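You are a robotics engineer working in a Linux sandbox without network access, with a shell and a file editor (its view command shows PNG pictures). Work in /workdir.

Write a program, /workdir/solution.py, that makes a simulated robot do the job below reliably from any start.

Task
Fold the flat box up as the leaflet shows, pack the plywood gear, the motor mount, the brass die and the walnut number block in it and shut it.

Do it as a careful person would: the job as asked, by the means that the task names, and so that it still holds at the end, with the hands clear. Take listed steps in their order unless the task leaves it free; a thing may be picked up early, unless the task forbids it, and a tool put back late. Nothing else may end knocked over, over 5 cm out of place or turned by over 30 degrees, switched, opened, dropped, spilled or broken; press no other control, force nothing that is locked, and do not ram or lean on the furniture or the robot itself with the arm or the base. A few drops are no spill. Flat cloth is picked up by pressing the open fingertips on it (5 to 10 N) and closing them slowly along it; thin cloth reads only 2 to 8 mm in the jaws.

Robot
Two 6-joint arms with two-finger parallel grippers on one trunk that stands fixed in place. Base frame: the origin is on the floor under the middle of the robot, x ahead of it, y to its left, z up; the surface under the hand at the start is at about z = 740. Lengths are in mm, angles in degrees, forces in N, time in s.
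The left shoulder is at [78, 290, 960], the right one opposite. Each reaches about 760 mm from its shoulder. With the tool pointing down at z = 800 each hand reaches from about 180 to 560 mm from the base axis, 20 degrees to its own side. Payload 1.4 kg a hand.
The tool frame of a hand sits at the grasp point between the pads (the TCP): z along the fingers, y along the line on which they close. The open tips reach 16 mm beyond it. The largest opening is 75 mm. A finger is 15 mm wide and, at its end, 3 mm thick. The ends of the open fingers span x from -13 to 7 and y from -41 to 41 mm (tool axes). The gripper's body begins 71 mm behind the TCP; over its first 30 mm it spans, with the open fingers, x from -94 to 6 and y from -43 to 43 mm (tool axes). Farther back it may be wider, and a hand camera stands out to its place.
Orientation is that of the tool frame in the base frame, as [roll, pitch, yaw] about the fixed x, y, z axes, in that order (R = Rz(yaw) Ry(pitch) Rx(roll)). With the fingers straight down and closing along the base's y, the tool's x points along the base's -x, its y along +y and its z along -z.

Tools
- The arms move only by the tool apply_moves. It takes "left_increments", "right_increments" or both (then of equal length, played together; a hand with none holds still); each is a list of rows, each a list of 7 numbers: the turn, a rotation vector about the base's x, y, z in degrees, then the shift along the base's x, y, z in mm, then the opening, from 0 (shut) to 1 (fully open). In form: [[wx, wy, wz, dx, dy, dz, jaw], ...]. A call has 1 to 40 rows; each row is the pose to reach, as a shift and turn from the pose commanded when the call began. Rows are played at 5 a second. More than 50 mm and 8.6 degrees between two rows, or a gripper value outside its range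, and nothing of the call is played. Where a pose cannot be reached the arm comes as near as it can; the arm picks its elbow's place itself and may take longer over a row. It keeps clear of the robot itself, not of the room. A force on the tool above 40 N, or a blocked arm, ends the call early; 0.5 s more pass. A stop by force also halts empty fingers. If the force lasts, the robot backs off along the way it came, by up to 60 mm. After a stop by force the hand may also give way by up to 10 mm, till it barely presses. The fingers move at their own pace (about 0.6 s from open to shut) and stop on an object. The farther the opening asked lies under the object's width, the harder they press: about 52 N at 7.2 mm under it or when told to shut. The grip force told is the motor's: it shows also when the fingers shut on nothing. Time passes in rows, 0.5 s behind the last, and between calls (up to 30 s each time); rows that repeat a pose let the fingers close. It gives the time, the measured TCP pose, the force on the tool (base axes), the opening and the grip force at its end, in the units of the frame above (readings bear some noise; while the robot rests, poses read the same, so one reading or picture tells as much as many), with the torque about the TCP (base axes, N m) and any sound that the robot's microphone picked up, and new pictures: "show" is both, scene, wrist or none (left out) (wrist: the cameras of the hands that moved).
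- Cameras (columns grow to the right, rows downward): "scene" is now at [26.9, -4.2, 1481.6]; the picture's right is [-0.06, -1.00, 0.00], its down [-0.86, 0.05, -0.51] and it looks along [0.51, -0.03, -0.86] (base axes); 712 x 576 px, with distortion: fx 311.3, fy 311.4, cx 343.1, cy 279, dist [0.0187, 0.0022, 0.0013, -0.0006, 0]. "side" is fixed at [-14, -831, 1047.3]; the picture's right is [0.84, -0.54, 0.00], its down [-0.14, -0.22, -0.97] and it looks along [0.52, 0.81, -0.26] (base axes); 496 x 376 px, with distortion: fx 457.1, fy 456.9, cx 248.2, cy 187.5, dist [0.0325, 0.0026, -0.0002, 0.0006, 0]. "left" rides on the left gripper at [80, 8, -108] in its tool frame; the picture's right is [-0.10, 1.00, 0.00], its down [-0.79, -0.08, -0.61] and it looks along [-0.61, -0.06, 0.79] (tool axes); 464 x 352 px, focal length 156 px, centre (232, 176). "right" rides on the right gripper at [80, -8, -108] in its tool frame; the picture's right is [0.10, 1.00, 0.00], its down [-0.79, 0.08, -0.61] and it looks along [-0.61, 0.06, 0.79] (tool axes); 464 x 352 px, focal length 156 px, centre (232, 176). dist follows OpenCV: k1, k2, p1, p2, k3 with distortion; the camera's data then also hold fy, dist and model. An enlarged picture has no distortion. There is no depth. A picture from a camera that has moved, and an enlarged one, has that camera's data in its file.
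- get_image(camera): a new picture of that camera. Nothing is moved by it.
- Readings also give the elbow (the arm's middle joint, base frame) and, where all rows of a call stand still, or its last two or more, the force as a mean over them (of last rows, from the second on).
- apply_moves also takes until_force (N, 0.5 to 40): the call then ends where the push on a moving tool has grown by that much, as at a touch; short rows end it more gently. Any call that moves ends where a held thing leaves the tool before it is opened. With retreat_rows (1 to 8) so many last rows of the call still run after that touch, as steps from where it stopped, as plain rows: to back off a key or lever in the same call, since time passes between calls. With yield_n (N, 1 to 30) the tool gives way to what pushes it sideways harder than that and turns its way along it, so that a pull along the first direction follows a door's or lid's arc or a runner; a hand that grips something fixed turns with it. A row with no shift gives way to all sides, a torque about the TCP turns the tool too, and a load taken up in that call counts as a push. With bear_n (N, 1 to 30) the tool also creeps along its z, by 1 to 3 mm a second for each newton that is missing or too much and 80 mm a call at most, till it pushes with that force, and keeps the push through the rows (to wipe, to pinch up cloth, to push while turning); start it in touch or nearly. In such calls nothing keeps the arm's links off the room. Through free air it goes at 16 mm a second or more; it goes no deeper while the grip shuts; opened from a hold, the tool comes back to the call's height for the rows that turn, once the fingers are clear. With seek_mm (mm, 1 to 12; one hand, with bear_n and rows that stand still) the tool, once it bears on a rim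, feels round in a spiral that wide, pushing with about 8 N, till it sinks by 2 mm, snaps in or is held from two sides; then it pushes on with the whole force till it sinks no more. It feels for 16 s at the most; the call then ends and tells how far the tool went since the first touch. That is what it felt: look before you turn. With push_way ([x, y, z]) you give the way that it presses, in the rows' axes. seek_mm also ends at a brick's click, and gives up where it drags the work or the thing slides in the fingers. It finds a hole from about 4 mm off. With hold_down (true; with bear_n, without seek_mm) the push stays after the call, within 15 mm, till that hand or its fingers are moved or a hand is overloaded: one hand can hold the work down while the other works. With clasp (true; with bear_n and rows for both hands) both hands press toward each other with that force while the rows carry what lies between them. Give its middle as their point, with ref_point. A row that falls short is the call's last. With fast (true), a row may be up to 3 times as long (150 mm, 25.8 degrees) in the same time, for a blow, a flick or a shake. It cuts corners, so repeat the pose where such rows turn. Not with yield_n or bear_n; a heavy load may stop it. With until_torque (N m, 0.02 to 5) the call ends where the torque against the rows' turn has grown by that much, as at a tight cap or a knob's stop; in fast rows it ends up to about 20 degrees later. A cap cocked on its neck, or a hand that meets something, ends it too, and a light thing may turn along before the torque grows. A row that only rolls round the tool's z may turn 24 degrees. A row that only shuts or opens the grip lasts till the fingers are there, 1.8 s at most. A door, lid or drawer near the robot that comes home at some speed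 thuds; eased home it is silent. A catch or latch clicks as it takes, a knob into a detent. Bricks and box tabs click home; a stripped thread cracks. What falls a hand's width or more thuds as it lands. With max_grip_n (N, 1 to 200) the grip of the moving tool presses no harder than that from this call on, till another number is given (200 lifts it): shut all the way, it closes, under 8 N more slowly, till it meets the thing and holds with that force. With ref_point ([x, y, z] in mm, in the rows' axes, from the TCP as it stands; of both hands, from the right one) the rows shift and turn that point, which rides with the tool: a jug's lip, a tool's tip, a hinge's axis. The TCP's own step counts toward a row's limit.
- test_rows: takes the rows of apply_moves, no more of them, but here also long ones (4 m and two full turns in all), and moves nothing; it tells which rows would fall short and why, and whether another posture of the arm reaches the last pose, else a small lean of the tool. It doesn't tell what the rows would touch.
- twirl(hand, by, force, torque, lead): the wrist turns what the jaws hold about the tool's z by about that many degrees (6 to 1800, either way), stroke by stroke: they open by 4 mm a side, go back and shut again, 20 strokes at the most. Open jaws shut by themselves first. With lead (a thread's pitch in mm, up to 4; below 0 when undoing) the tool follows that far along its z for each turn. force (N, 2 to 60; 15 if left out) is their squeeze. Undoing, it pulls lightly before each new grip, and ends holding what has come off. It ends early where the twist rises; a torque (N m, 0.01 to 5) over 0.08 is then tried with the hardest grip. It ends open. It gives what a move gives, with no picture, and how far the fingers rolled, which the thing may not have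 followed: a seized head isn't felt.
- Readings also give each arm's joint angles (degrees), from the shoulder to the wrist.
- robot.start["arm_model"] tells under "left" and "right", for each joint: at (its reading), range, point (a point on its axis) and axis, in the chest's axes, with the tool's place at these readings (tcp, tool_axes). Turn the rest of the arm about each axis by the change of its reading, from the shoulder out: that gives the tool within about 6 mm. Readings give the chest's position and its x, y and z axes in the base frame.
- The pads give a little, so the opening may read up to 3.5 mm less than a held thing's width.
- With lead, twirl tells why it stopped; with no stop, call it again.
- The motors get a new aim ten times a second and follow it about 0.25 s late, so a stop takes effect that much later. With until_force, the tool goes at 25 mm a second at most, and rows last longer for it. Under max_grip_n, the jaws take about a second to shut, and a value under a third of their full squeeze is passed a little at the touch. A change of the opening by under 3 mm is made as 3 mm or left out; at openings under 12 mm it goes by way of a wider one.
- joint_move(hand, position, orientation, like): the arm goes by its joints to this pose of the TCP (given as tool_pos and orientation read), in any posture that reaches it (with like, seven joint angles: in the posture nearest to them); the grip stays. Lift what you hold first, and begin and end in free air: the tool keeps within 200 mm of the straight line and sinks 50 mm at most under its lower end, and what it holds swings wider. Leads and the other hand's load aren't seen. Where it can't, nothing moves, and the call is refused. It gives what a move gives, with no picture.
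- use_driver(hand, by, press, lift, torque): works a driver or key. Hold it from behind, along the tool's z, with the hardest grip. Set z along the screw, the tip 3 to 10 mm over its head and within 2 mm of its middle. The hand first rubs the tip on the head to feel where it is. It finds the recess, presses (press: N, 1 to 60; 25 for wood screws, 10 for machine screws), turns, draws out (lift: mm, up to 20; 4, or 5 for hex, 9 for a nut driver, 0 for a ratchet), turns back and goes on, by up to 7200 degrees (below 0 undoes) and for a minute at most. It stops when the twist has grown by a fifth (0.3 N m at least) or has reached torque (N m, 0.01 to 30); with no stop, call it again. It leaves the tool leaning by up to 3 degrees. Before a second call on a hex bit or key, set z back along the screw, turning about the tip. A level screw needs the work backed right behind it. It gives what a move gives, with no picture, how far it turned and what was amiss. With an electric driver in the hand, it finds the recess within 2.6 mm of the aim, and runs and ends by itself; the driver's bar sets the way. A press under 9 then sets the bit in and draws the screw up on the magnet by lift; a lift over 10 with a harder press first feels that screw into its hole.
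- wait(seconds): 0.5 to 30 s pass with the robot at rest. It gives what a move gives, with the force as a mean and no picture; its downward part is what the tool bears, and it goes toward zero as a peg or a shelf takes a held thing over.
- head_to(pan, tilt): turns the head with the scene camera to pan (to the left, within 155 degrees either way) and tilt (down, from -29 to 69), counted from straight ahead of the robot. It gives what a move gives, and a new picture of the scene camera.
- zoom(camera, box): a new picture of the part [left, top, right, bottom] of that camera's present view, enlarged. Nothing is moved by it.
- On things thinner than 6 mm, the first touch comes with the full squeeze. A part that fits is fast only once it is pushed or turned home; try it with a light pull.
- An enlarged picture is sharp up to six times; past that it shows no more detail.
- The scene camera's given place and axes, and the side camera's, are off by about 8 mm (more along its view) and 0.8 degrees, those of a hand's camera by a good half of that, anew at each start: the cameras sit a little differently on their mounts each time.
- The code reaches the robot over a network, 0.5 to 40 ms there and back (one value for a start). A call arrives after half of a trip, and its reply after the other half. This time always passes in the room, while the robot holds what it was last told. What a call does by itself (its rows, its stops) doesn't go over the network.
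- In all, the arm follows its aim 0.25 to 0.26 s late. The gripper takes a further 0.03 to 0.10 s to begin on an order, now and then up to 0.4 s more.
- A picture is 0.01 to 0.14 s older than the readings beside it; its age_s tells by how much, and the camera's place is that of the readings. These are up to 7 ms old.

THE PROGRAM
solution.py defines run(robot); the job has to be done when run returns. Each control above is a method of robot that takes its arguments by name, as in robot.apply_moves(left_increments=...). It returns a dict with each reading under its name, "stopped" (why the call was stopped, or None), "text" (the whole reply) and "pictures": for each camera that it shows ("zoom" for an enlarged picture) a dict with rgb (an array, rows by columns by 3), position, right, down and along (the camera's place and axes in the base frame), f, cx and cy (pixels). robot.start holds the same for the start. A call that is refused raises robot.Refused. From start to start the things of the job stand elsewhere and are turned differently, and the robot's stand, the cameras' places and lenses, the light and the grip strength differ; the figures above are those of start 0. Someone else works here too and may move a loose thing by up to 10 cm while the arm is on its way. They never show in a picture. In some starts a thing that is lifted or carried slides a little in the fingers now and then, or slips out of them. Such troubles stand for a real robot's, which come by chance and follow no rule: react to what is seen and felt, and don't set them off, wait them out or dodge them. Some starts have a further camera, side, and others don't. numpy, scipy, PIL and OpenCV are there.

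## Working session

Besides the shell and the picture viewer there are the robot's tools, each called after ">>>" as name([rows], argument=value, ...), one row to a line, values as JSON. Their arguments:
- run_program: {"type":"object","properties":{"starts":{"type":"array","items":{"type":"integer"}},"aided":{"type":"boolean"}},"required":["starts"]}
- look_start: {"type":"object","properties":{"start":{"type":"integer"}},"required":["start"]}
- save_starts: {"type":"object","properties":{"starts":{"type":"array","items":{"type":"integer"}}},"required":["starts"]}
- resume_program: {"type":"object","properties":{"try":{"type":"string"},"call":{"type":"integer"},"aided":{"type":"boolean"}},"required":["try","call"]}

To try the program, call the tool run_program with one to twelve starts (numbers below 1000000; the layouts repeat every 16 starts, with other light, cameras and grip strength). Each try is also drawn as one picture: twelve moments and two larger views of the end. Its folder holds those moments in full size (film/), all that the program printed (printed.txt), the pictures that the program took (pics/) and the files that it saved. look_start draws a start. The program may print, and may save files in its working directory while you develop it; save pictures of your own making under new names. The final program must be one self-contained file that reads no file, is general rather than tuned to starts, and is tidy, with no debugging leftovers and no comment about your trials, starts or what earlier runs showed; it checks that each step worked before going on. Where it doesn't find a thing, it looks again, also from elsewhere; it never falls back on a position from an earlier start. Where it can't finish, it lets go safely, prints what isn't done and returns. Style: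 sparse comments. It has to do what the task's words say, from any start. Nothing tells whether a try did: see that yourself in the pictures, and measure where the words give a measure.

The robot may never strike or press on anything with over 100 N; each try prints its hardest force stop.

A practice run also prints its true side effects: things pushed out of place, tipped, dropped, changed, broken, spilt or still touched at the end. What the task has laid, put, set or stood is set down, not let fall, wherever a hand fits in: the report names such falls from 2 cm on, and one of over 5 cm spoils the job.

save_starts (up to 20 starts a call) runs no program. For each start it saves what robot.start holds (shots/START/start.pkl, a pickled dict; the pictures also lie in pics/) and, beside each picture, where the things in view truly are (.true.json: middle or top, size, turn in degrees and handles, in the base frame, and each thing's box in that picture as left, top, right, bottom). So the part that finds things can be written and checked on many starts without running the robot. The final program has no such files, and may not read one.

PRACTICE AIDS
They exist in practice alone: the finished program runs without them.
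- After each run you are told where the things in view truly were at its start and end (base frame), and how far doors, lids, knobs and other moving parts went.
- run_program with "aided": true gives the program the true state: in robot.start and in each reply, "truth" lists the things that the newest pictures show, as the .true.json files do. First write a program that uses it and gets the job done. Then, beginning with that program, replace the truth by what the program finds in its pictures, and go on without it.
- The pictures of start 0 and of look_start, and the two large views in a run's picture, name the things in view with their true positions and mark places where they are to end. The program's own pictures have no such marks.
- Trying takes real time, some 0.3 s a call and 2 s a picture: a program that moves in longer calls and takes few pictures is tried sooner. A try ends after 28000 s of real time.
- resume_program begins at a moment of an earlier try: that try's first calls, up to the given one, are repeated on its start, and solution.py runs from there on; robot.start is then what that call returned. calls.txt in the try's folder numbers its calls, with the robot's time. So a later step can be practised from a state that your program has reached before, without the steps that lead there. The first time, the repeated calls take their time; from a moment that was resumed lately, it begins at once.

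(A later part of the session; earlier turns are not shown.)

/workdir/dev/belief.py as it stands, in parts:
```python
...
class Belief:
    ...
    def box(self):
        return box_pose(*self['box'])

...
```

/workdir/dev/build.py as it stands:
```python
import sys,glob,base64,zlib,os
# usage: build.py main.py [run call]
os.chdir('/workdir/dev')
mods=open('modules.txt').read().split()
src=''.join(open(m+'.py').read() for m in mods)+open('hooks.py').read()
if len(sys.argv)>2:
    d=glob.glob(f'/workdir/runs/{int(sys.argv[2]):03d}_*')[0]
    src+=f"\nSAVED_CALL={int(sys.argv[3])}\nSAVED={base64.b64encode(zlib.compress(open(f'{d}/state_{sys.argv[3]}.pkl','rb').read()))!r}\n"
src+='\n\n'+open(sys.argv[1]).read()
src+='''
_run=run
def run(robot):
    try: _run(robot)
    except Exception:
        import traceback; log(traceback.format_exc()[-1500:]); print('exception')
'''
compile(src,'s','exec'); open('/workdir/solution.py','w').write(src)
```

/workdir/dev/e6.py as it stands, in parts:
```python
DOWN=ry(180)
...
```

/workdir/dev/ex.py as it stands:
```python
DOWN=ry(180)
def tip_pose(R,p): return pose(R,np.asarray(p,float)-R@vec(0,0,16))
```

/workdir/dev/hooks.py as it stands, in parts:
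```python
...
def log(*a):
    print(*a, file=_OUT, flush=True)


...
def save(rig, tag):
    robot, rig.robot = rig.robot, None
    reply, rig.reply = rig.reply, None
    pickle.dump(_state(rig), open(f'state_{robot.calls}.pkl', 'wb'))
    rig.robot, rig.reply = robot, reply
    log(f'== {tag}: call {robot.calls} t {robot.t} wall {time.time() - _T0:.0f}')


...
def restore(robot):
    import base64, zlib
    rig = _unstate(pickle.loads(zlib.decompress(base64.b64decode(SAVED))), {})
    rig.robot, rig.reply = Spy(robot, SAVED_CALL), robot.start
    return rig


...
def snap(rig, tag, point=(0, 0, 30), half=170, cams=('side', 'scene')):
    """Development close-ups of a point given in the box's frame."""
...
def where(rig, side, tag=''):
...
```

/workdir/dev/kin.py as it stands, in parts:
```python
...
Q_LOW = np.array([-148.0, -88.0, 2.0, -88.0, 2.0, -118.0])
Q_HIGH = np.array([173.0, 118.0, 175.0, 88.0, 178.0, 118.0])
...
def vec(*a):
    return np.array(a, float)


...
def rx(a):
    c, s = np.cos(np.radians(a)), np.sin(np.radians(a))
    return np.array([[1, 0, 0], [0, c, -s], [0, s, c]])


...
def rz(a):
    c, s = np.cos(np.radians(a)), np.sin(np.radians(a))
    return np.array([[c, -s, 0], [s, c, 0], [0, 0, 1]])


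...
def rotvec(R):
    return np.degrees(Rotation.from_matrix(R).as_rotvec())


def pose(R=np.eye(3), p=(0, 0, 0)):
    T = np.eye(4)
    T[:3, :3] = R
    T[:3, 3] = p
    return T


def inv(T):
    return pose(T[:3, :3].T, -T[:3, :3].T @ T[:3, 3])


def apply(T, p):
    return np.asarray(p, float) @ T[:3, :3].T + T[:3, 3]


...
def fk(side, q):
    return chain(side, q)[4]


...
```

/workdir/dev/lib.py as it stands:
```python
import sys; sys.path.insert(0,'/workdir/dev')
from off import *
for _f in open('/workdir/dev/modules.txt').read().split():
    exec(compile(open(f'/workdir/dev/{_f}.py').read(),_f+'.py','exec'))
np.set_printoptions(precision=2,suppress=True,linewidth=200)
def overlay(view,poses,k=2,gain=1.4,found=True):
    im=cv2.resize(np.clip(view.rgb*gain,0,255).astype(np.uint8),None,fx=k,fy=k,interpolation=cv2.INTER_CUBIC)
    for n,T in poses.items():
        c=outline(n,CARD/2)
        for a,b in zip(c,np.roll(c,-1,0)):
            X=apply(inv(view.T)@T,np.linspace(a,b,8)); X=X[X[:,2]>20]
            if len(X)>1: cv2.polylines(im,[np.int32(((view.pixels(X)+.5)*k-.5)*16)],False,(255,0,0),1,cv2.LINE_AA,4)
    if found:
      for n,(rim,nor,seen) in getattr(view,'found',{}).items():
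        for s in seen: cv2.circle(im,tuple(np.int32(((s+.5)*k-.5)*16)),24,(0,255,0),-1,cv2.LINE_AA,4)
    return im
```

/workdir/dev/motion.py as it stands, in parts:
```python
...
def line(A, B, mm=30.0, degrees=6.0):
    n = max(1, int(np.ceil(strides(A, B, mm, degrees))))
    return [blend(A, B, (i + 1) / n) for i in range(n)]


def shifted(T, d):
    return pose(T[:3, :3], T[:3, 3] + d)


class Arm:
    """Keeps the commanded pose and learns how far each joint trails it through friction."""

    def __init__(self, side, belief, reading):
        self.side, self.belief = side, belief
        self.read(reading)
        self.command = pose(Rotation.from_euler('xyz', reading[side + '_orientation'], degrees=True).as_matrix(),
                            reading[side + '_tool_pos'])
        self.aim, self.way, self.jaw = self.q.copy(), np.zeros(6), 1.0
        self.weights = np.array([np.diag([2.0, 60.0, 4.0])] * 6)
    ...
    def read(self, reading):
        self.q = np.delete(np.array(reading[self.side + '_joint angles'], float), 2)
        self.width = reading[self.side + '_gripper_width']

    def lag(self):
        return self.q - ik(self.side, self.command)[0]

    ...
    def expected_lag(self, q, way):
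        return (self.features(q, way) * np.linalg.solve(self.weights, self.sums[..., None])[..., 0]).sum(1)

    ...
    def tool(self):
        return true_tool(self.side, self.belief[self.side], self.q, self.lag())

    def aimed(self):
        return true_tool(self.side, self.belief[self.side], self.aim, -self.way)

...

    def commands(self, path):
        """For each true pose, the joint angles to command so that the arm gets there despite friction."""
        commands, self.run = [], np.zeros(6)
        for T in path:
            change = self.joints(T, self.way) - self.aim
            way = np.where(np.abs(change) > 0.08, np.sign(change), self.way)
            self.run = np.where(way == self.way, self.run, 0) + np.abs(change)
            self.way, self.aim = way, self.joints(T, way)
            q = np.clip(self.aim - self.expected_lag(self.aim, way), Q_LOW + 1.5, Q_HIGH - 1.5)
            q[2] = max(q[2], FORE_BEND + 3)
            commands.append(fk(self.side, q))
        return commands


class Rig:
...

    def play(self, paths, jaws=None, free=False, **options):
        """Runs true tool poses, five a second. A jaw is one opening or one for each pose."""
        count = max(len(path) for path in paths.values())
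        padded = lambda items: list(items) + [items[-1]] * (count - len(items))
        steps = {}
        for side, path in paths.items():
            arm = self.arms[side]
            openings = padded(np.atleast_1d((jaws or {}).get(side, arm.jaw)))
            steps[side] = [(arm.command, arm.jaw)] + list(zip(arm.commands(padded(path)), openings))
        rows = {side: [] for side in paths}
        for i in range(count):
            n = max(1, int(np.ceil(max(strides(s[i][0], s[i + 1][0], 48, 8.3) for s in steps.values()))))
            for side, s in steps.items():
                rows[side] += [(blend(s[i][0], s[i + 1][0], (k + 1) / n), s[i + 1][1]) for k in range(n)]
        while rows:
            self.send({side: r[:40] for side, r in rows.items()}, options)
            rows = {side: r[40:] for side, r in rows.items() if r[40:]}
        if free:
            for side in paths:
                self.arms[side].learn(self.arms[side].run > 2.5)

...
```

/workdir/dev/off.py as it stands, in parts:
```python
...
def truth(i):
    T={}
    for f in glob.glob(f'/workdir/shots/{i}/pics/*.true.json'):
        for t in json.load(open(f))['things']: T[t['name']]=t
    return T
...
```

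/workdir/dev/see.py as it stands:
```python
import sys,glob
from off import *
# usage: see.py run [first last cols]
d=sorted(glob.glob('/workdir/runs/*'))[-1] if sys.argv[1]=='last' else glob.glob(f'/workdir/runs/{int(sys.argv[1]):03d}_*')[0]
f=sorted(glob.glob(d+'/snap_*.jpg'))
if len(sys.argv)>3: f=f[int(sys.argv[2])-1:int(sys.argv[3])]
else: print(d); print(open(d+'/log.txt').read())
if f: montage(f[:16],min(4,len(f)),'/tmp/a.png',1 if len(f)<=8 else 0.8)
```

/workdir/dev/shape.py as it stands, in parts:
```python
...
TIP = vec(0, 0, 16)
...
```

```bash
cd /workdir/dev; python3 see.py last
```

```text
/workdir/runs/012_start14
      outer [ 44.1 142.    0.5]
   in 141 2 left tip [ 43.8 107.4   5.2] aim [ 45.  106.3   6.9] rot [ 0.2  0.3 -0.6] lag [ 0.3 -1.3 -0.5  0.7  0.7  0.4] F [-0.5 -0.6  0.9] w 70.0
      outer [ 44.  140.1  -0.8]
   in 141 -2.5 left tip [ 43.7 105.5   4.2] aim [ 45.  106.3   2.4] rot [-0.2  0.3 -0.6] lag [ 0.3 -1.7 -0.6  0.9  0.7  0.4] F [-0.4  0.1  5.4] w 70.0
      outer [ 43.7 136.3  -0.8]
   jaw 60 left tip [ 43.5 106.7   3.3] aim [ 45.  106.3   2.4] rot [ 0.1  0.4 -0.6] lag [ 0.3 -1.6 -0.6  1.1  0.6  0.4] F [-2.5  1.1  5.4] w 59.8
      outer [ 43.8 136.2  -1.2]
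   jaw 50 left tip [ 43.6 111.4   1.8] aim [ 45.  106.3   2.4] rot [ 1.1  0.4 -0.4] lag [ 0.3 -1.5 -0.5  1.9  0.6  0.5] F [-1.3  0.8  6.4] w 50.0
      outer [ 43.9 136.   -1.5]
   jaw 40 left tip [ 43.8 116.1   0.6] aim [ 45.  106.3   2.4] rot [ 2.   0.4 -0.2] lag [ 0.3 -1.5 -0.3  2.6  0.6  0.7] F [-1.7  1.9  7.5] w 40.1
   [1] shut left: box [326.0, -154.0, 741.0] 33.0 tilt 0 
      outer [ 44.  136.4   1.8]
   in 140 0 left tip [ 44.  116.4   3.6] aim [ 45.  105.3   4.9] rot [ 2.7  0.6 -0.2] lag [0.2 1.7 1.1 1.7 0.4 0.6] F [ 0.1  1.8 -1.6] w 40.1
   [2] in 140 0 left: box [326.0, -154.0, 741.0] 33.0 tilt 0 side+=1.4
      outer [ 44.  136.4   1.8]
   in 139 2 left tip [ 43.9 116.4   3.6] aim [ 45.  104.3   6.9] rot [ 2.7  0.6 -0.2] lag [0.2 1.9 1.5 1.2 0.4 0.6] F [-0.5  2.8 -1.5] w 40.1
   [3] in 139 2 left: box [326.0, -154.0, 741.0] 33.0 tilt 0 side+=1.4
      outer [ 43.7 128.9   5.2]
   in 138 4 left tip [ 43.6 108.9   7.5] aim [ 45.  103.3   8.9] rot [ 1.5  0.6 -0.3] lag [0.3 1.9 1.1 0.4 0.4 0.5] F [ 0.  -0.7 -1.9] w 40.1
   [4] in 138 4 left: box [326.0, -154.0, 741.0] 33.0 tilt 0 side+=1.3
      outer [ 44.5 126.2   7. ]
   in 137 6 left tip [ 44.5 106.3   9.4] aim [ 45.  102.3  10.9] rot [ 1.1  0.6 -0.2] lag [ 0.2  1.9  1.2 -0.1  0.4  0.5] F [-0.9  0.6 -0.9] w 40.1
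   [5] in 137 6 left: box [326.0, -154.0, 741.0] 33.0 tilt 0 side+=1.3
      outer [ 44.3 120.7  10.9]
   in 136 9 left tip [ 44.2 100.9  13.6] aim [ 45.  101.3  13.9] rot [ 0.2  0.6 -0.3] lag [ 0.2  1.9  1.  -0.7  0.4  0.4] F [-0.6  0.2 -1.3] w 40.1
   [6] in 136 9 left: box [326.0, -154.0, 741.0] 33.0 tilt 0 side+=1.3
      outer [ 44.2 120.4  12.9]
   in 135 12 left tip [ 44.1 100.5  15.6] aim [ 45.  100.3  16.9] rot [ 0.2  0.6 -0.3] lag [ 0.2  1.9  1.3 -0.9  0.4  0.5] F [-0.5  0.9 -1.7] w 40.1
   [7] in 135 12 left: box [326.0, -154.0, 741.0] 33.0 tilt 0 side+=1.3
      outer [ 44.1 118.3  16.7]
   in 134 16 left tip [44.  98.5 19.4] aim [45.  99.3 20.9] rot [ 0.1  0.6 -0.4] lag [ 0.2  2.   1.1 -1.   0.4  0.5] F [-0.4 -0.  -2. ] w 40.1
   [8] in 134 16 left: box [326.0, -154.0, 741.0] 33.0 tilt 0 side+=1.3
== lifted: call 103 t 113.6 wall 53
      outer [ 43.7 114.6  24. ]
   in 131 22 left tip [43.6 94.8 26.8] aim [45.  96.3 26.9] rot [-0.   0.6 -0.4] lag [ 0.2  1.9  1.1 -1.   0.4  0.5] F [-0.  -0.4 -1.5] w 40.1
   [9] in 131 22 left: box [326.0, -154.0, 741.0] 33.0 tilt 0 side+=1.3
      outer [ 43.5 111.5  30.5]
   in 127 28 left tip [43.4 91.7 33.3] aim [45.  92.3 32.9] rot [-0.   0.6 -0.4] lag [ 0.3  1.7  1.3 -1.   0.4  0.5] F [-0.1 -0.4 -1.9] w 40.1
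   [10] in 127 28 left: box [326.0, -154.0, 741.0] 33.0 tilt 0 side-=0.1 side+=1.3
      outer [ 43.2 106.6  35.3]
   in 121 34 left tip [43.  86.7 37.9] aim [45.  86.3 38.9] rot [ 0.3  0.6 -0.5] lag [ 0.3 -1.3  1.3 -0.8  0.4  0.5] F [0.2 3.2 0.7] w 40.1
   [11] in 121 34 left: box [326.0, -154.0, 741.0] 33.0 tilt 0 side-=0.1 side+=1.3
   [12] end side: box [326.0, -154.0, 741.0] 33.0 tilt 0 side-=0.1 side+=1.3
== lifted2: call 111 t 116.6 wall 60
```

```bash
cd /workdir/dev; cat > k1.py <<'E'
from lib import *
D=[]
for r in glob.glob('/workdir/runs/*/data.pkl'): D+=pickle.load(open(r,'rb'))
def jac(side,q,point=vec(0,0,0)):
    T=fk(side,q); J=np.zeros((6,6))
    for j in range(6):
        U=fk(side,q+np.eye(6)[j]*0.01)
        J[:3,j]=(apply(U,point)-apply(T,point))/np.radians(0.01)/1000; J[3:,j]=rotvec(U[:3,:3]@T[:3,:3].T)/0.01
    return J
tau=np.array([jac(s,q).T@np.r_[F,M] for s,q,l,F,M in D]); lag=np.array([d[2] for d in D])
for j in range(6):
    p=np.polyfit(lag[:,j],tau[:,j],1); print(j,'K Nm/deg',p,'Nm/rad',np.degrees(p[0]),'res',np.std(tau[:,j]-np.polyval(p,lag[:,j])),'range',np.ptp(lag[:,j]))
print(np.c_[lag,tau])
E
python3 k1.py
```

```text
0 K Nm/deg [ 0.94 -0.04] Nm/rad 53.673599151536955 res 0.24053118130167714 range 0.8401942956765822
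1 K Nm/deg [ 0.55 -0.25] Nm/rad 31.72627585844871 res 0.6037365740529557 range 4.63912251997025
2 K Nm/deg [ 0.86 -0.19] Nm/rad 49.482398084024624 res 0.43922536503146764 range 2.589815961688501
3 K Nm/deg [0.21 0.22] Nm/rad 11.99386048470379 res 0.3110106465121539 range 6.428543925537806
4 K Nm/deg [ 0.01 -0.06] Nm/rad 0.571769915183955 res 0.09863877997857431 range 1.3932705688824853
5 K Nm/deg [ 0.16 -0.02] Nm/rad 9.247088652566227 res 0.0564965132495124 range 1.8838299708397415
[[ 0.34 -1.33 -0.5   0.71  0.69  0.41  0.19 -0.47 -0.44 -0.16 -0.05  0.01]
 [ 0.33 -1.75 -0.65  0.89  0.69  0.4   0.09 -1.91 -0.95  0.08  0.14  0.06]
 [ 0.33 -1.65 -0.65  1.09  0.59  0.4   0.98 -1.72 -0.57  0.31 -0.22  0.05]
 [ 0.33 -1.55 -0.55  1.89  0.59  0.5   0.45 -2.12 -0.86  0.26  0.02  0.06]
 [ 0.33 -1.55 -0.35  2.59  0.59  0.7   0.6  -2.29 -0.61  0.53  0.01  0.11]
 [ 0.24  1.75  1.14  1.69  0.39  0.61 -0.11  1.    1.09  0.49 -0.04  0.11]
 [ 0.25  1.86  1.54  1.19  0.39  0.62  0.11  1.07  1.36  0.63 -0.13  0.12]
 [ 0.26  1.86  1.13  0.4   0.39  0.53 -0.05  0.63  0.16 -0.11 -0.05  0.04]
 [ 0.17  1.86  1.24 -0.09  0.39  0.54  0.36  0.49  0.45  0.18 -0.15  0.04]
 [ 0.18  1.89  0.99 -0.66  0.39  0.45  0.22  0.58  0.38  0.1  -0.12  0.04]
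 [ 0.19  1.9   1.25 -0.93  0.39  0.46  0.16  0.83  0.72  0.24 -0.13  0.07]
 [ 0.21  2.04  1.07 -0.98  0.4   0.48  0.13  0.78  0.44  0.03 -0.12  0.03]
 [ 0.23  1.86  1.07 -0.97  0.4   0.5   0.02  0.46  0.12 -0.13 -0.01 -0.01]
 [ 0.27  1.66  1.34 -1.01  0.4   0.54  0.05  0.64  0.24 -0.11 -0.1   0.01]
 [ 0.31 -1.34  1.32 -0.85  0.41  0.47 -0.2   0.2   0.96  0.71  0.1   0.14]
 [-0.3  -0.92  1.29  0.77 -0.71 -0.35 -0.22  0.12  0.88  0.57  0.12  0.07]
 [-0.21 -1.26 -0.78  1.   -0.61 -0.16 -0.08 -0.87 -0.34 -0.03  0.12 -0.05]
 [ 0.45 -1.89  1.31  2.3  -0.48  1.53  0.76 -1.17  1.48  1.31 -0.13  0.27]
 [ 0.54 -2.6   1.81  5.42 -0.45  1.51  0.63 -2.11  1.58  1.8  -0.02  0.34]
 [ 0.25  0.82  1.48  4.15 -0.55  1.12  0.25  0.96  2.13  1.26 -0.14  0.25]
 [ 0.25  1.15  1.54  3.76 -0.45  1.23 -0.06  1.13  2.1   1.16 -0.07  0.19]
 [ 0.26  1.48  1.5   3.48 -0.44  1.13  0.22 -0.21  0.77  0.63 -0.03  0.08]
 [ 0.27  1.86  1.01  0.19 -0.44  0.74  0.04  0.39 -0.01 -0.09 -0.08  0.01]
 [ 0.28  1.85  0.94 -0.71 -0.44  0.76  0.42  1.01  0.71  0.21 -0.28  0.07]
 [ 0.21  1.97  0.87 -0.94 -0.43  0.68  0.13  0.84  0.55  0.13 -0.13  0.06]
 [ 0.23  1.88  0.8  -0.87 -0.42  0.7   0.02  0.59  0.49  0.15 -0.09  0.05]
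 [ 0.28  1.78  0.93 -0.75 -0.41  0.74  0.1   0.69  0.63  0.23 -0.13  0.06]
 [ 0.34 -1.26  0.76 -0.76 -0.28  0.6   0.02  0.44  0.94  0.52 -0.05  0.12]]
```

```bash
cd /workdir/dev; python3 - <<'E'
s=open('motion.py').read()
s=s.replace('''    def commands(self, path):
        """For each true pose, the joint angles to command so that the arm gets there despite friction."""
        commands, self.run = [], np.zeros(6)
        for T in path:
''','''    def commands(self, path, pushes):
        """For each true pose, what to command so that the tips get there despite friction, and push as asked."""
        commands, self.run = [], np.zeros(6)
        for T, push in zip(path, pushes):
''')
s=s.replace('''            q = np.clip(self.aim - self.expected_lag(self.aim, way), Q_LOW + 1.5, Q_HIGH - 1.5)
''','''            q = self.aim - self.expected_lag(self.aim, way) + joint_torques(self.side, self.aim, push) / STIFFNESS
            q = np.clip(q, Q_LOW + 1.5, Q_HIGH - 1.5)
            self.push = push
''')
s=s.replace("def play(self, paths, jaws=None, free=False, **options):","def play(self, paths, jaws=None, pushes=None, free=False, **options):")
s=s.replace('''            steps[side] = [(arm.command, arm.jaw)] + list(zip(arm.commands(padded(path)), openings))
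''','''            forces = padded(np.atleast_2d((pushes or {}).get(side, np.zeros(3))))
            steps[side] = [(arm.command, arm.jaw)] + list(zip(arm.commands(padded(path), forces), openings))
''')
s=s.replace('''class Arm:
''','''STIFFNESS = vec(1.0, 1.0, 1.0, 0.33, 0.25, 0.2)


def joint_torques(side, q, force):
    """N m at each joint for this force at the fingertips."""
    tip = apply(fk(side, q), TIP)
    return np.array([(apply(fk(side, q + d), TIP) - tip) @ force for d in np.degrees(np.eye(6) * 1e-3)]) if np.any(force) else 0.0


class Arm:
''',1)
open('motion.py','w').write(s)
E
cat ex.py - > e6.py <<'E'
def run(robot):
    rig=restore(robot); bel=rig.belief; L,Rt=rig.arms['left'],rig.arms['right']
    B=bel.box(); BR=B[:3,:3]
    def P(v,z,roll,w):
        R=rx(-roll)@rz(180)@DOWN
        return B@pose(R,vec(45,v,z)-R@vec(0,-w/2,16))
    def outer(tag):
        T=inv(B)@L.tool(); log('      outer',apply(T,(0,-L.width/2,16))); where(rig,'left',tag)
    roll=10
    H=pose(Rt.aimed()[:3,:3],Rt.aimed()[:3,3]+(0,0,12))
    for F in (5,9):
        rig.play({'left':line(L.aimed(),P(141,15,roll,40),15),'right':[H]},jaws={'left':40/75},pushes={'right':(0,0,-16)}); where(rig,'right')
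        rig.play({'left':[P(141,2,roll,40),P(140,-1,roll,40),P(139,-1.5,roll,40)]},pushes={'left':(0,0,-1)}); outer('seat')
        rig.play({'left':[P(137,-1.5,roll,40)]*2,'right':[H]},pushes={'left':BR@(0,-F,-1),'right':BR@(0,F*.6,-16)}); outer(f'push {F}'); where(rig,'right')
        for a in (0,2,4,7,10,15,20):
            c,s=np.cos(np.radians(a)),np.sin(np.radians(a))
            rig.play({'left':[P(86.5+50.5*c,50.5*s-1.4,roll,40)]*2},pushes={'left':BR@(0,-F*c,-F*s+1)}); outer(f'a {a}')
            snap(rig,f'F {F} a {a}',cams=('left',))
        t=robot_angle(rig,'right side')
        if t>8: break
        rig.play({'left':line(L.aimed(),shifted(L.aimed(),(0,0,20)),15)})
    snap(rig,'end',(0,100,20),200,('side',))
    save(rig,'lifted2')
def robot_angle(rig,n): return rig.robot.truth['flat box '+n]['now']
E
python3 build.py e6.py 11 82
```

```text
(no output)
```

>>> resume_program(try="011_start14", call=82, aided=true)

```text
start 14: the program ran to its end; ended at 123 s after 38 calls; force stops 0; side effects: parts box is still touched; picture: runs/013_start14/film.png
truly, at the start (base frame, mm): flat box middle [325.0, -154.0, 741.0], turned 123.0 degrees; plywood gear middle [702.0, 155.0, 749.0], turned 101.0 degrees; flat box inside top [324.0, -155.0, 743.0], turned 123.0 degrees; motor mount middle [558.0, -33.0, 748.0], turned 109.0 degrees; brass die middle [504.0, 60.0, 748.0], turned 18.0 degrees; walnut number block middle [713.0, -9.0, 749.0], turned 27.0 degrees; flat box right side middle [264.0, -60.0, 741.0], turned to -0.0 degrees (shut 90.0, open 0.0); flat box back wall middle [236.0, -213.0, 741.0], turned to -0.0 degrees (shut 90.0, open 0.0); flat box front wall middle [415.0, -96.0, 741.0], turned to -0.0 degrees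 (shut 90.0, open 0.0); flat box right back ear middle [175.0, -119.0, 741.0], turned to 0.0 degrees (shut 90.0, open 0.0); flat box right front ear middle [354.0, -2.0, 741.0], turned to -0.0 degrees (shut 90.0, open 0.0); flat box left side middle [387.0, -248.0, 741.0], turned to 0.0 degrees (shut 90.0, open 0.0); flat box wall top middle [439.0, -80.0, 741.0], turned to -0.0 degrees (shut 90.0, open 0.0); flat box inner wall middle [463.0, -64.0, 741.0], turned to -0.0 degrees (shut 90.0, open 0.0); flat box left back ear middle [297.0, -306.0, 741.0], turned to 0.0 degrees (shut 90.0, open 0.0); flat box left front ear middle [477.0, -189.0, 741.0], turned to -0.0 degrees (shut 90.0, open 0.0)
truly, at the end (base frame, mm): flat box middle [325.0, -154.0, 741.0], turned 123.0 degrees; plywood gear middle [702.0, 155.0, 749.0], turned 101.0 degrees; flat box inside top [324.0, -155.0, 743.0], turned 123.0 degrees; motor mount middle [558.0, -33.0, 748.0], turned 109.0 degrees; brass die middle [504.0, 60.0, 748.0], turned 18.0 degrees; walnut number block middle [713.0, -9.0, 749.0], turned 27.0 degrees; flat box left side middle [386.0, -248.0, 742.0], turned to 0.1 degrees (shut 90.0, open 0.0); flat box right side middle [264.0, -60.0, 742.0], turned to 0.0 degrees (shut 90.0, open 0.0); flat box right front ear middle [354.0, -1.0, 742.0], turned to -0.0 degrees (shut 90.0, open 0.0); flat box back wall middle [235.0, -212.0, 741.0], turned to 0.0 degrees (shut 90.0, open 0.0); flat box left back ear middle [297.0, -306.0, 742.0], turned to 0.0 degrees (shut 90.0, open 0.0); flat box front wall middle [415.0, -95.0, 742.0], turned to 0.0 degrees (shut 90.0, open 0.0); flat box left front ear middle [476.0, -189.0, 742.0], turned to 0.0 degrees (shut 90.0, open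 0.0); flat box wall top middle [439.0, -80.0, 742.0], turned to -0.0 degrees (shut 90.0, open 0.0); flat box right back ear middle [175.0, -118.0, 741.0], turned to 0.0 degrees (shut 90.0, open 0.0); flat box inner wall middle [463.0, -64.0, 742.0], turned to -0.0 degrees (shut 90.0, open 0.0)
truly, parts that move: flat box right side turns from 90 (shut) to 0 (open) degrees: -0 at the start, -0 to 9.5 on the way, 0 at the end; flat box back wall turns from 90 (shut) to 0 (open) degrees: -0 at the start, -0 to 0.1 on the way, 0 at the end; flat box front wall turns from 90 (shut) to 0 (open) degrees: -0 at the start, -0 to -0 on the way, 0 at the end; flat box right back ear turns from 90 (shut) to 0 (open) degrees: 0 at the start, 0 to 0 on the way, 0 at the end; flat box right front ear turns from 90 (shut) to 0 (open) degrees: -0 at the start, -0 to -0 on the way, -0 at the end; flat box left side turns from 90 (shut) to 0 (open) degrees: 0 at the start, 0 to 0.1 on the way, 0.1 at the end; flat box wall top turns from 90 (shut) to 0 (open) degrees: -0 at the start, -0 to -0 on the way, -0 at the end; flat box inner wall turns from 90 (shut) to 0 (open) degrees: -0 at the start, -0 to -0 on the way, -0 at the end
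```

```bash
cd /workdir/dev; python3 see.py last
```

```text
/workdir/runs/013_start14
    right tip [ -6.9 -50.2   1.2] aim [-10.  -50.    1.4] rot [ 0.1 -0.6  0.7] lag [-0.4 -2.6 -1.2  1.5 -1.6  1.5] F [-0.2 -0.7 10.6] w 0.0
      outer [ 43.5 142.   -1.5]
   seat left tip [ 43.3 122.2   1.7] aim [ 45.  119.3   2. ] rot [ 0.9  0.4 -0.5] lag [ 0.3 -1.7  0.9  1.9  0.6  0.4] F [-1.3  5.1  5.8] w 40.1
      outer [ 43.2 136.4   0.9]
   push 5 left tip [ 43.1 116.4   4.2] aim [ 45.  117.3   2. ] rot [ 0.6  0.5 -0.6] lag [ 0.2 -0.6  2.3  4.   0.6  1.4] F [-0.9  7.4  0.8] w 40.5
    right tip [ -7.1 -49.5   1.3] aim [-10.  -50.    1.4] rot [ 0.2 -0.6  0.8] lag [-1.2 -2.8 -1.7  0.8  0.1  0.8] F [ 0.1 -3.5 11.6] w 0.0
      outer [ 43.1 135.7   1.3]
   a 0 left tip [ 42.9 115.7   4.6] aim [ 45.  117.3   2.1] rot [ 0.7  0.6 -0.6] lag [0.2 0.1 2.3 4.6 0.3 1.5] F [ 0.3  7.2 -0.5] w 40.5
   [1] F 5 a 0 left: box [326.0, -154.0, 741.0] 33.0 tilt 0 side+=2.2
      outer [ 42.8 109.3  18.8]
   a 2 left tip [42.4 89.9 23.8] aim [ 45.  117.3   3.8] rot [-4.6  0.7 -1.4] lag [0.1 1.8 1.1 1.9 0.2 0.7] F [-0.1  0.3 -1.2] w 40.1
   [2] F 5 a 2 left: box [326.0, -154.0, 741.0] 33.0 tilt 0 side+=1.0
      outer [42.5 99.5 24.7]
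   a 4 left tip [42.  80.3 30.5] aim [ 45.  117.2   5.6] rot [-6.6  0.6 -1.7] lag [0.1 1.5 0.8 0.2 0.3 0.4] F [ 0.1  0.  -0.6] w 40.1
   [3] F 5 a 4 left: box [326.0, -154.0, 741.0] 33.0 tilt 0 side+=1.0
      outer [42.5 98.9 25.5]
   a 7 left tip [41.9 79.7 31.3] aim [ 45.  116.9   8.2] rot [-6.8  0.6 -1.7] lag [ 0.1  1.6  0.9 -0.3  0.3  0.4] F [-0.1 -1.1 -1.7] w 40.1
   [4] F 5 a 7 left: box [325.0, -154.0, 741.0] 33.0 tilt 0 side+=1.0
      outer [42.5 99.3 25.4]
   a 10 left tip [41.9 80.1 31.2] aim [ 45.  116.5  10.8] rot [-6.7  0.6 -1.7] lag [ 0.1  1.8  1.  -0.8  0.3  0.4] F [-0.4  1.1 -1.6] w 40.1
   [5] F 5 a 10 left: box [325.0, -154.0, 741.0] 33.0 tilt 0 side+=1.0
      outer [ 42.1 101.6  27. ]
   a 15 left tip [41.6 82.4 32.6] aim [ 45.  115.6  15.1] rot [-6.   0.7 -1.8] lag [ 0.1  1.8  1.1 -0.7  0.3  0.3] F [-0.  -0.6 -2.2] w 40.1
   [6] F 5 a 15 left: box [325.0, -154.0, 741.0] 33.0 tilt 0 side+=1.0
      outer [ 42.5 102.5  28.5]
   a 20 left tip [41.9 83.2 34. ] aim [ 45.  114.3  19.3] rot [-5.8  0.6 -1.7] lag [ 0.2  1.8  1.4 -1.3  0.5  0.3] F [ 0.1 -0.3 -2.6] w 40.1
   [7] F 5 a 20 left: box [325.0, -154.0, 741.0] 33.0 tilt 0 side+=1.0
    right tip [ -7.2 -49.6   1.2] aim [-10.  -50.    1.4] rot [ 0.2 -0.6  1.1] lag [-0.3 -2.6 -1.2  1.6 -1.6  1.2] F [ 0.6 -1.  10.9] w 0.0
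      outer [ 43.3 143.4  -1.6]
   seat left tip [ 43.  123.6   1.5] aim [ 45.  119.3   2. ] rot [ 1.   0.5 -0.9] lag [ 0.3 -1.9  1.3  1.8  0.5  0. ] F [0.4 5.5 5.1] w 40.1
      outer [ 42.9 134.7   5.3]
   push 9 left tip [ 42.6 114.7   8.5] aim [ 45.  117.3   2. ] rot [ 0.8  0.7 -0.7] lag [ 0.1 -0.1  3.   8.6  0.4  2.1] F [ 0.4  9.7 -1.7] w 40.5
    right tip [ -7.4 -49.5   1.3] aim [-10.  -50.    1.4] rot [ 0.1 -0.6  1.2] lag [-1.8 -3.  -2.1  0.3  1.7  0.1] F [ 1.5 -5.3 13. ] w 0.0
      outer [ 42.6 135.3   4.8]
   a 0 left tip [ 42.4 115.3   8. ] aim [ 45.  117.3   2.1] rot [ 1.   0.8 -0.8] lag [0.1 0.7 3.3 9.  0.1 2.2] F [-0.   9.5 -1.5] w 40.5
   [8] F 9 a 0 left: box [325.0, -154.0, 741.0] 33.0 tilt 0 side+=7.6 side-=0.1
      outer [ 41.5 134.3   7.4]
   a 2 left tip [ 41.3 114.3  10.6] aim [ 45.  117.3   3.8] rot [ 0.7  0.8 -0.8] lag [0.2 3.6 3.3 8.8 0.2 2.3] F [ 0.7  5.5 -3.8] w 40.5
   [9] F 9 a 2 left: box [325.0, -154.0, 741.0] 33.0 tilt 0 side+=9.3 side-=0.1 back=0.1
      outer [ 41.6 134.4   8. ]
   a 4 left tip [ 41.3 114.4  11.3] aim [ 45.  117.2   5.6] rot [ 0.7  0.8 -0.8] lag [0.2 3.6 3.3 8.5 0.2 2.3] F [ 0.3  4.6 -4.6] w 40.5
   [10] F 9 a 4 left: box [325.0, -154.0, 741.0] 33.0 tilt 0 side+=9.5 side-=0.1 back=0.1
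      outer [40.  73.8 45. ]
   a 7 left tip [39.3 55.2 52.3] aim [ 45.  116.9   8.2] rot [-11.3   0.8  -2.3] lag [0.1 1.3 0.2 1.3 0.2 0.8] F [-0.3 -0.9 -0.3] w 40.1
   [11] F 9 a 7 left: box [325.0, -154.0, 741.0] 33.0 tilt 0 side-=0.1
      outer [41.2 71.8 46.3]
   a 10 left tip [40.5 53.2 53.8] aim [ 45.  116.5  10.8] rot [-11.8   0.7  -2.4] lag [-0.   1.3  0.2  0.3  0.3  0.6] F [ 0.2 -1.8 -1. ] w 40.1
   [12] F 9 a 10 left: box [325.0, -154.0, 741.0] 33.0 tilt 0 side-=0.1
      outer [40.  71.9 46.2]
   a 15 left tip [39.3 53.3 53.7] aim [ 45.  115.6  15.1] rot [-11.8   0.7  -2.5] lag [ 0.1  1.3  0.4 -0.8  0.4  0.6] F [-0.4 -0.3 -1.1] w 40.1
   [13] F 9 a 15 left: box [325.0, -154.0, 741.0] 33.0 tilt 0 side-=0.1
      outer [42.6 75.4 45.2]
   a 20 left tip [41.9 56.7 52.4] aim [ 45.  114.3  19.3] rot [-11.    0.7  -2.2] lag [-0.1  1.3  0.7 -1.2  0.5  0.5] F [-0.2 -1.1 -1.1] w 40.1
   [14] F 9 a 20 left: box [325.0, -154.0, 741.0] 33.0 tilt 0 side-=0.1
   [15] end side: box [325.0, -154.0, 741.0] 33.0 tilt 0 side-=0.1
== lifted2: call 120 t 123.1 wall 51
```

```bash
cd /workdir/dev; cat ex.py - > e6.py <<'E'
def run(robot):
    rig=restore(robot); bel=rig.belief; L,Rt=rig.arms['left'],rig.arms['right']
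    B=bel.box(); BR=B[:3,:3]
    def outer(tag):
        T=inv(B)@L.tool(); log('      outer',apply(T,(0,-L.width/2,16)),'inner',apply(T,(0,L.width/2,16)),rig.reply['left_grip_force']); where(rig,'left',tag)
    H=pose(Rt.aimed()[:3,:3],Rt.aimed()[:3,3]+(0,0,12))
    for f in ((0,0,-15),(0,0,-30),(5,0,-30),(10,0,-30),(-5,0,-30),(-10,0,-30),(0,5,-30),(0,10,-30),(0,-5,-30),(0,-10,-30),(0,0,-30),(0,0,-15)):
        rig.play({'right':[H,H]},pushes={'right':f}); where(rig,'right',str(f))
    rig.play({'right':line(H,shifted(H,(0,-40,70)))})
    def P(v,z,roll,w):
        R=rx(-roll)@rz(180)@DOWN
        return B@pose(R,vec(45,v,z)-R@vec(0,w/2,16))
    rig.play({'left':line(L.aimed(),P(65,20,2.5,75),15)},jaws={'left':1})
    rig.play({'left':[P(65,8,2.5,75),P(65,3,2.5,75),P(65,1.4,2.5,75)]},pushes={'left':(0,0,-3)}); outer('seat')
    rig.play({'left':[P(65,1.4,2.5,75)]*2},pushes={'left':(0,0,-25)}); outer('press')
    rig.play({'left':[P(65,1.4,2.5,75)]*2},jaws={'left':66/75},pushes={'left':(0,0,-25)},max_grip_n=12); outer('squeeze')
    snap(rig,f'squeezed',cams=('left',))
    for a in (2,5,10,15,20,30,40):
        c,s=np.cos(np.radians(a)),np.sin(np.radians(a))
        e=vec(86.5+50.5*c,50.5*s-1.4); d=e-(67,1.4); w=np.hypot(*d); roll=-np.degrees(np.arctan2(d[1],d[0]))
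        rig.play({'left':[P(67,1.4,roll,w)]*2},jaws={'left':(w-6)/75},pushes={'left':(0,0,-25)}); outer(f'a {a} roll {roll:.1f}')
        snap(rig,f'a {a}',cams=('left',))
    save(rig,'lifted')
    rig.play({'left':[P(67,1.4,roll,w)]*2},jaws={'left':1},pushes={'left':(0,0,-25)}); outer(f'open')
    snap(rig,'end',(0,100,20),200,('left','side',))
    save(rig,'lifted2')
E
python3 build.py e6.py 11 82
```

```text
(no output)
```

>>> resume_program(try="011_start14", call=82, aided=true)

```text
start 14: the program ran to its end; ended at 118 s after 16 calls; force stops 0; side effects: parts box is still touched; picture: runs/014_start14/film.png
truly, at the start (base frame, mm): flat box middle [325.0, -154.0, 741.0], turned 123.0 degrees; plywood gear middle [702.0, 155.0, 749.0], turned 101.0 degrees; flat box inside top [324.0, -155.0, 743.0], turned 123.0 degrees; motor mount middle [558.0, -33.0, 748.0], turned 109.0 degrees; brass die middle [504.0, 60.0, 748.0], turned 18.0 degrees; walnut number block middle [713.0, -9.0, 749.0], turned 27.0 degrees; flat box right side middle [264.0, -60.0, 741.0], turned to -0.0 degrees (shut 90.0, open 0.0); flat box back wall middle [236.0, -213.0, 741.0], turned to -0.0 degrees (shut 90.0, open 0.0); flat box front wall middle [415.0, -96.0, 741.0], turned to -0.0 degrees (shut 90.0, open 0.0); flat box right back ear middle [175.0, -119.0, 741.0], turned to 0.0 degrees (shut 90.0, open 0.0); flat box right front ear middle [354.0, -2.0, 741.0], turned to -0.0 degrees (shut 90.0, open 0.0); flat box left side middle [387.0, -248.0, 741.0], turned to 0.0 degrees (shut 90.0, open 0.0); flat box wall top middle [439.0, -80.0, 741.0], turned to -0.0 degrees (shut 90.0, open 0.0); flat box inner wall middle [463.0, -64.0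, 741.0], turned to -0.0 degrees (shut 90.0, open 0.0); flat box left back ear middle [297.0, -306.0, 741.0], turned to 0.0 degrees (shut 90.0, open 0.0); flat box left front ear middle [477.0, -189.0, 741.0], turned to -0.0 degrees (shut 90.0, open 0.0)
truly, at the end (base frame, mm): flat box middle [325.0, -154.0, 741.0], turned 123.0 degrees; plywood gear middle [702.0, 155.0, 749.0], turned 101.0 degrees; flat box inside top [324.0, -155.0, 743.0], turned 123.0 degrees; motor mount middle [558.0, -33.0, 748.0], turned 109.0 degrees; brass die middle [504.0, 60.0, 748.0], turned 18.0 degrees; walnut number block middle [713.0, -9.0, 749.0], turned 27.0 degrees; flat box right side middle [264.0, -60.0, 742.0], turned to 0.1 degrees (shut 90.0, open 0.0); flat box right front ear middle [354.0, -2.0, 742.0], turned to 0.0 degrees (shut 90.0, open 0.0); flat box left side middle [387.0, -248.0, 742.0], turned to 0.1 degrees (shut 90.0, open 0.0); flat box left back ear middle [297.0, -306.0, 742.0], turned to 0.1 degrees (shut 90.0, open 0.0); flat box front wall middle [415.0, -96.0, 742.0], turned to 0.0 degrees (shut 90.0, open 0.0); flat box wall top middle [439.0, -80.0, 742.0], turned to -0.0 degrees (shut 90.0, open 0.0); flat box back wall middle [236.0, -213.0, 742.0], turned to 0.0 degrees (shut 90.0, open 0.0); flat box right back ear middle [175.0, -119.0, 742.0], turned to 0.0 degrees (shut 90.0, open 0.0); flat box inner wall middle [463.0, -64.0, 742.0], turned to -0.0 degrees (shut 90.0, open 0.0); flat box left front ear middle [477.0, -189.0, 742.0], turned to 0.0 degrees (shut 90.0, open 0.0)
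truly, parts that move: flat box right side turns from 90 (shut) to 0 (open) degrees: -0 at the start, -0 to 0.1 on the way, 0.1 at the end; flat box back wall turns from 90 (shut) to 0 (open) degrees: -0 at the start, -0 to 0.1 on the way, 0 at the end; flat box front wall turns from 90 (shut) to 0 (open) degrees: -0 at the start, -0 to -0 on the way, 0 at the end; flat box right back ear turns from 90 (shut) to 0 (open) degrees: 0 at the start, 0 to 0 on the way, 0 at the end; flat box right front ear turns from 90 (shut) to 0 (open) degrees: -0 at the start, -0 to -0 on the way, 0 at the end; flat box left side turns from 90 (shut) to 0 (open) degrees: 0 at the start, 0 to 0.1 on the way, 0.1 at the end; flat box wall top turns from 90 (shut) to 0 (open) degrees: -0 at the start, -0 to -0 on the way, -0 at the end; flat box inner wall turns from 90 (shut) to 0 (open) degrees: -0 at the start, -0 to -0 on the way, -0 at the end
exception
```

```bash
cd /workdir/dev; python3 see.py last
```

```text
/workdir/runs/014_start14
   (0, 0, -15) right tip [ -6.9 -50.2   1.2] aim [-10.  -50.    1.4] rot [ 0.1 -0.6  0.7] lag [-0.4 -2.3 -1.1  1.3 -1.4  1.5] F [ 1.4 -1.9 10. ] w 0.0
   (0, 0, -30) right tip [ -7.5 -50.7  -0.4] aim [-10.  -50.    1.4] rot [ 0.  -0.3  0.8] lag [-0.4 -6.1 -3.1  4.  -3.7  2.3] F [ 1.5 -1.2 26.2] w 0.0
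   (5, 0, -30) right tip [ -7.  -52.3  -0.2] aim [-10.  -50.    1.4] rot [ 0.1 -0.3  0.6] lag [-0.2 -4.8 -1.4  8.  -4.4  2.6] F [-2.   2.1 22. ] w 0.0
   (10, 0, -30) right tip [ -6.1 -52.2   0.2] aim [-10.  -50.    1.4] rot [ 0.1 -0.3  0.7] lag [ 0.2 -3.8  0.4 11.8 -5.1  3.1] F [-6.5  4.7 19.1] w 0.0
   (-5, 0, -30) right tip [-11.9 -48.9  -1.7] aim [-10.  -50.    1.4] rot [0.5 0.5 0.8] lag [-0.9 -6.8 -5.   0.8 -3.2  1.8] F [ 5.7 -4.8 28.8] w 0.0
   (-10, 0, -30) right tip [-14.2 -47.5  -4.2] aim [-10.  -50.    1.4] rot [0.6 0.9 0.9] lag [-1.3 -7.6 -6.7 -3.  -2.5  1.4] F [ 9.  -8.2 31.7] w 0.0
   (0, 5, -30) right tip [ -7.3 -48.8   0. ] aim [-10.  -50.    1.4] rot [ 0.5 -0.4  0.9] lag [-1.7 -5.9 -2.7  4.9 -0.7  1.2] F [-0.6 -4.3 25.8] w 0.0
   (0, 10, -30) right tip [ -6.3 -48.3   0.3] aim [-10.  -50.    1.4] rot [ 0.1 -0.3  1.3] lag [-2.7 -5.7 -2.5  5.7  2.9  0.4] F [ -1.6 -10.   26.7] w 0.0
   (0, -5, -30) right tip [-10.1 -50.6  -1.1] aim [-10.  -50.    1.4] rot [-0.2  0.2  1.2] lag [ 0.8 -6.2 -3.5  3.6 -6.8  3. ] F [ 4.   1.7 26. ] w 0.0
   (0, -10, -30) right tip [-11.1 -51.7  -2. ] aim [-10.  -50.    1.4] rot [0.  0.3 1.1] lag [  1.9  -6.2  -3.9   2.8 -10.4   3.7] F [ 5.8  5.9 28.8] w 0.0
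   (0, 0, -30) right tip [ -8.7 -50.2  -0.9] aim [-10.  -50.    1.4] rot [ 0.3 -0.1  1.1] lag [-0.4 -5.9 -3.2  4.3 -3.8  1.9] F [ 0.5 -2.7 26.2] w 0.0
   (0, 0, -15) right tip [ -6.8 -50.3   1.3] aim [-10.  -50.    1.4] rot [ 0.3 -0.4  1.1] lag [-0.4 -2.  -1.6  1.9 -1.5  1. ] F [ 1.7 -2.5 12.9] w 0.0
      outer [ 42.5 145.5  -0.5] inner [41.9 71.4  0.8] 0.1
   seat left tip [ 42.2 108.4   0.1] aim [ 45.  102.5  -0.2] rot [ 1.5  0.6 -0.4] lag [ 0.4 -2.7 -1.6  2.6  0.8  0.6] F [-0.4  1.9 11. ] w 74.1
   >> 98 stops so far: 1
   >> 98 stopped in row 4 (left hand): the arm was blocked (hand on something outside); the commanded pose is now the measured one
Traceback (most recent call last):
  File "solution.py", line 875, in run
    try: _run(robot)
         ~~~~^^^^^^^
  File "solution.py", line 860, in run
    rig.play({'left':[P(65,1.4,2.5,75)]*2},pushes={'left':(0,0,-25)}); outer('press')
    ~~~~~~~~^^^^^^^^^^^^^^^^^^^^^^^^^^^^^^^^^^^^^^^^^^^^^^^^^^^^^^^^^
  File "solution.py", line 613, in play
    self.send({side: r[:40] for side, r in rows.items()}, options)
    ~~~~~~~~~^^^^^^^^^^^^^^^^^^^^^^^^^^^^^^^^^^^^^^^^^^^^^^^^^^^^^
  File "solution.py", line 631, in send
    raise Trouble('a move was cut short: %s' % self.reply['stopped'])
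<run_path>.Trouble: a move was cut short: stopped in row 4 (left hand): the arm was blocked (hand on something outside); the commanded pose is now the measured one
```

```bash
cd /workdir/dev; sed -i "s#glob.glob('/workdir/runs/\*/data.pkl')#glob.glob('/workdir/runs/014*/data.pkl')#" k1.py; python3 k1.py; grep -h "" /workdir/runs/014_start14/calls.txt | tail -22 | cut -c1-200
```

```text
0 K Nm/deg [1.11 0.01] Nm/rad 63.57806601541611 res 0.33775039366678244 range 4.6671188089831155
1 K Nm/deg [ 1.29 -0.34] Nm/rad 73.65703191937683 res 0.7007523816311861 range 5.583386716398792
2 K Nm/deg [ 1.23 -0.15] Nm/rad 70.7123697844856 res 0.38992228330939666 range 7.076711557656353
3 K Nm/deg [ 0.25 -0.16] Nm/rad 14.459597648891164 res 0.18992882465779826 range 14.762460222768922
4 K Nm/deg [0.22 0.05] Nm/rad 12.814594352587457 res 0.09019125428690229 range 13.254882173186445
5 K Nm/deg [ 0.18 -0.08] Nm/rad 10.28101387851429 res 0.036900086014650495 range 3.3562524953846413
[[ -0.39  -2.32  -1.12   1.32  -1.39   1.45  -0.48  -3.18  -2.01   0.12  -0.18   0.1 ]
 [ -0.39  -6.09  -3.13   4.03  -3.72   2.3   -0.29  -7.78  -3.96   0.99  -0.86   0.32]
 [ -0.18  -4.83  -1.43   8.02  -4.39   2.63   0.42  -5.68  -1.59   1.84  -1.03   0.39]
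 [  0.23  -3.78   0.36  11.81  -5.06   3.05   0.84  -3.82   0.88   2.9   -1.02   0.47]
 [ -0.89  -6.85  -5.02   0.84  -3.15   1.78  -1.05  -9.48  -6.3    0.02  -0.69   0.23]
 [ -1.3   -7.6   -6.72  -2.95  -2.48   1.35  -1.81 -11.12  -8.32  -0.76  -0.46   0.15]
 [ -1.7   -5.87  -2.7    4.89  -0.73   1.24  -1.4   -7.44  -3.5    1.22  -0.29   0.22]
 [ -2.72  -5.65  -2.46   5.75   2.86   0.37  -3.12  -7.98  -4.11   0.98   0.63  -0.06]
 [  0.83  -6.21  -3.46   3.57  -6.81   2.97   0.78  -7.91  -4.39   0.76  -1.42   0.42]
 [  1.95  -6.22  -3.89   2.8  -10.4    3.73   2.16  -8.78  -4.83   0.83  -2.32   0.59]
 [ -0.39  -5.89  -3.23   4.33  -3.82   1.9   -0.86  -7.65  -3.71   1.15  -0.64   0.31]
 [ -0.39  -2.02  -1.62   1.92  -1.49   0.95  -0.65  -4.14  -2.6    0.14  -0.27   0.09]
 [  0.42  -2.7   -1.57   2.64   0.8    0.57   0.13  -4.3   -1.87   0.14   0.34   0.03]]
77 99.3 s apply_moves
78 99.3 s get_image
79 100.3 s apply_moves
80 100.3 s get_image
81 100.4 s get_image
82 100.4 s zoom
83 101.4 s apply_moves
84 102.3 s apply_moves
85 103.3 s apply_moves
86 104.2 s apply_moves
87 105.6 s apply_moves
88 106.5 s apply_moves
89 107.7 s apply_moves
90 108.6 s apply_moves
91 109.8 s apply_moves
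92 110.7 s apply_moves
93 111.6 s apply_moves
94 112.6 s apply_moves
95 114.0 s apply_moves
96 115.1 s apply_moves
97 116.2 s apply_moves
98 118.0 s apply_moves
```

```bash
cd /workdir/dev; sed -i 's/^STIFFNESS = .*/STIFFNESS = vec(1.15, 1.3, 1.25, 0.25, 0.22, 0.18)/' motion.py
cat ex.py - > e6.py <<'E'
def run(robot):
    rig=restore(robot); bel=rig.belief; L,Rt=rig.arms['left'],rig.arms['right']
    B=bel.box(); BR=B[:3,:3]
    def outer(tag):
        T=inv(B)@L.tool(); log('      outer',apply(T,(0,-L.width/2,16)),'inner',apply(T,(0,L.width/2,16)),rig.reply['left_grip_force'],'off',np.linalg.norm(L.command[:3,3]-fk('left',L.q)[:3,3]).round()); where(rig,'left',tag)
    H=pose(Rt.aimed()[:3,:3],Rt.aimed()[:3,3]+(0,0,12))
    rig.play({'right':line(H,shifted(H,(0,-40,70)))})
    def P(v,z,roll,w):
        R=rx(-roll)@rz(180)@DOWN
        return B@pose(R,vec(45,v,z)-R@vec(0,w/2,16))
    rig.play({'left':line(L.aimed(),P(65,30,3,75),15)},jaws={'left':1})
    rig.play({'left':[P(65,z,3,75) for z in (20,12,6,3,1.4,1)]}); outer('seat')
    N=14
    rig.play({'left':[P(65,1.4,3,75)]*2},pushes={'left':[(0,0,-N/2),(0,0,-N)]}); outer('press')
    rig.play({'left':[P(65,1.4,3,75)]*2},jaws={'left':66/75},pushes={'left':(0,0,-N)},max_grip_n=12); outer('squeeze')
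    snap(rig,f'squeezed',cams=('left',))
    for a in (2,5,10,15,20,30,40):
        c,s=np.cos(np.radians(a)),np.sin(np.radians(a))
        e=vec(86.5+50.5*c,50.5*s-1.4); d=e-(68,1.4); w=np.hypot(*d); roll=-np.degrees(np.arctan2(d[1],d[0]))
        rig.play({'left':[P(68,1.4,roll,w)]*2},jaws={'left':(w-5)/75},pushes={'left':(0,0,-N)}); outer(f'a {a} roll {roll:.1f}')
        snap(rig,f'a {a}',cams=('left',))
    save(rig,'lifted')
    rig.play({'left':[P(67,1.4,roll,w)]*2},jaws={'left':1},pushes={'left':(0,0,-N)}); outer(f'open')
    snap(rig,'end',(0,100,20),200,('left','side',))
    save(rig,'lifted2')
E
python3 build.py e6.py 11 82
```

```text
(no output)
```

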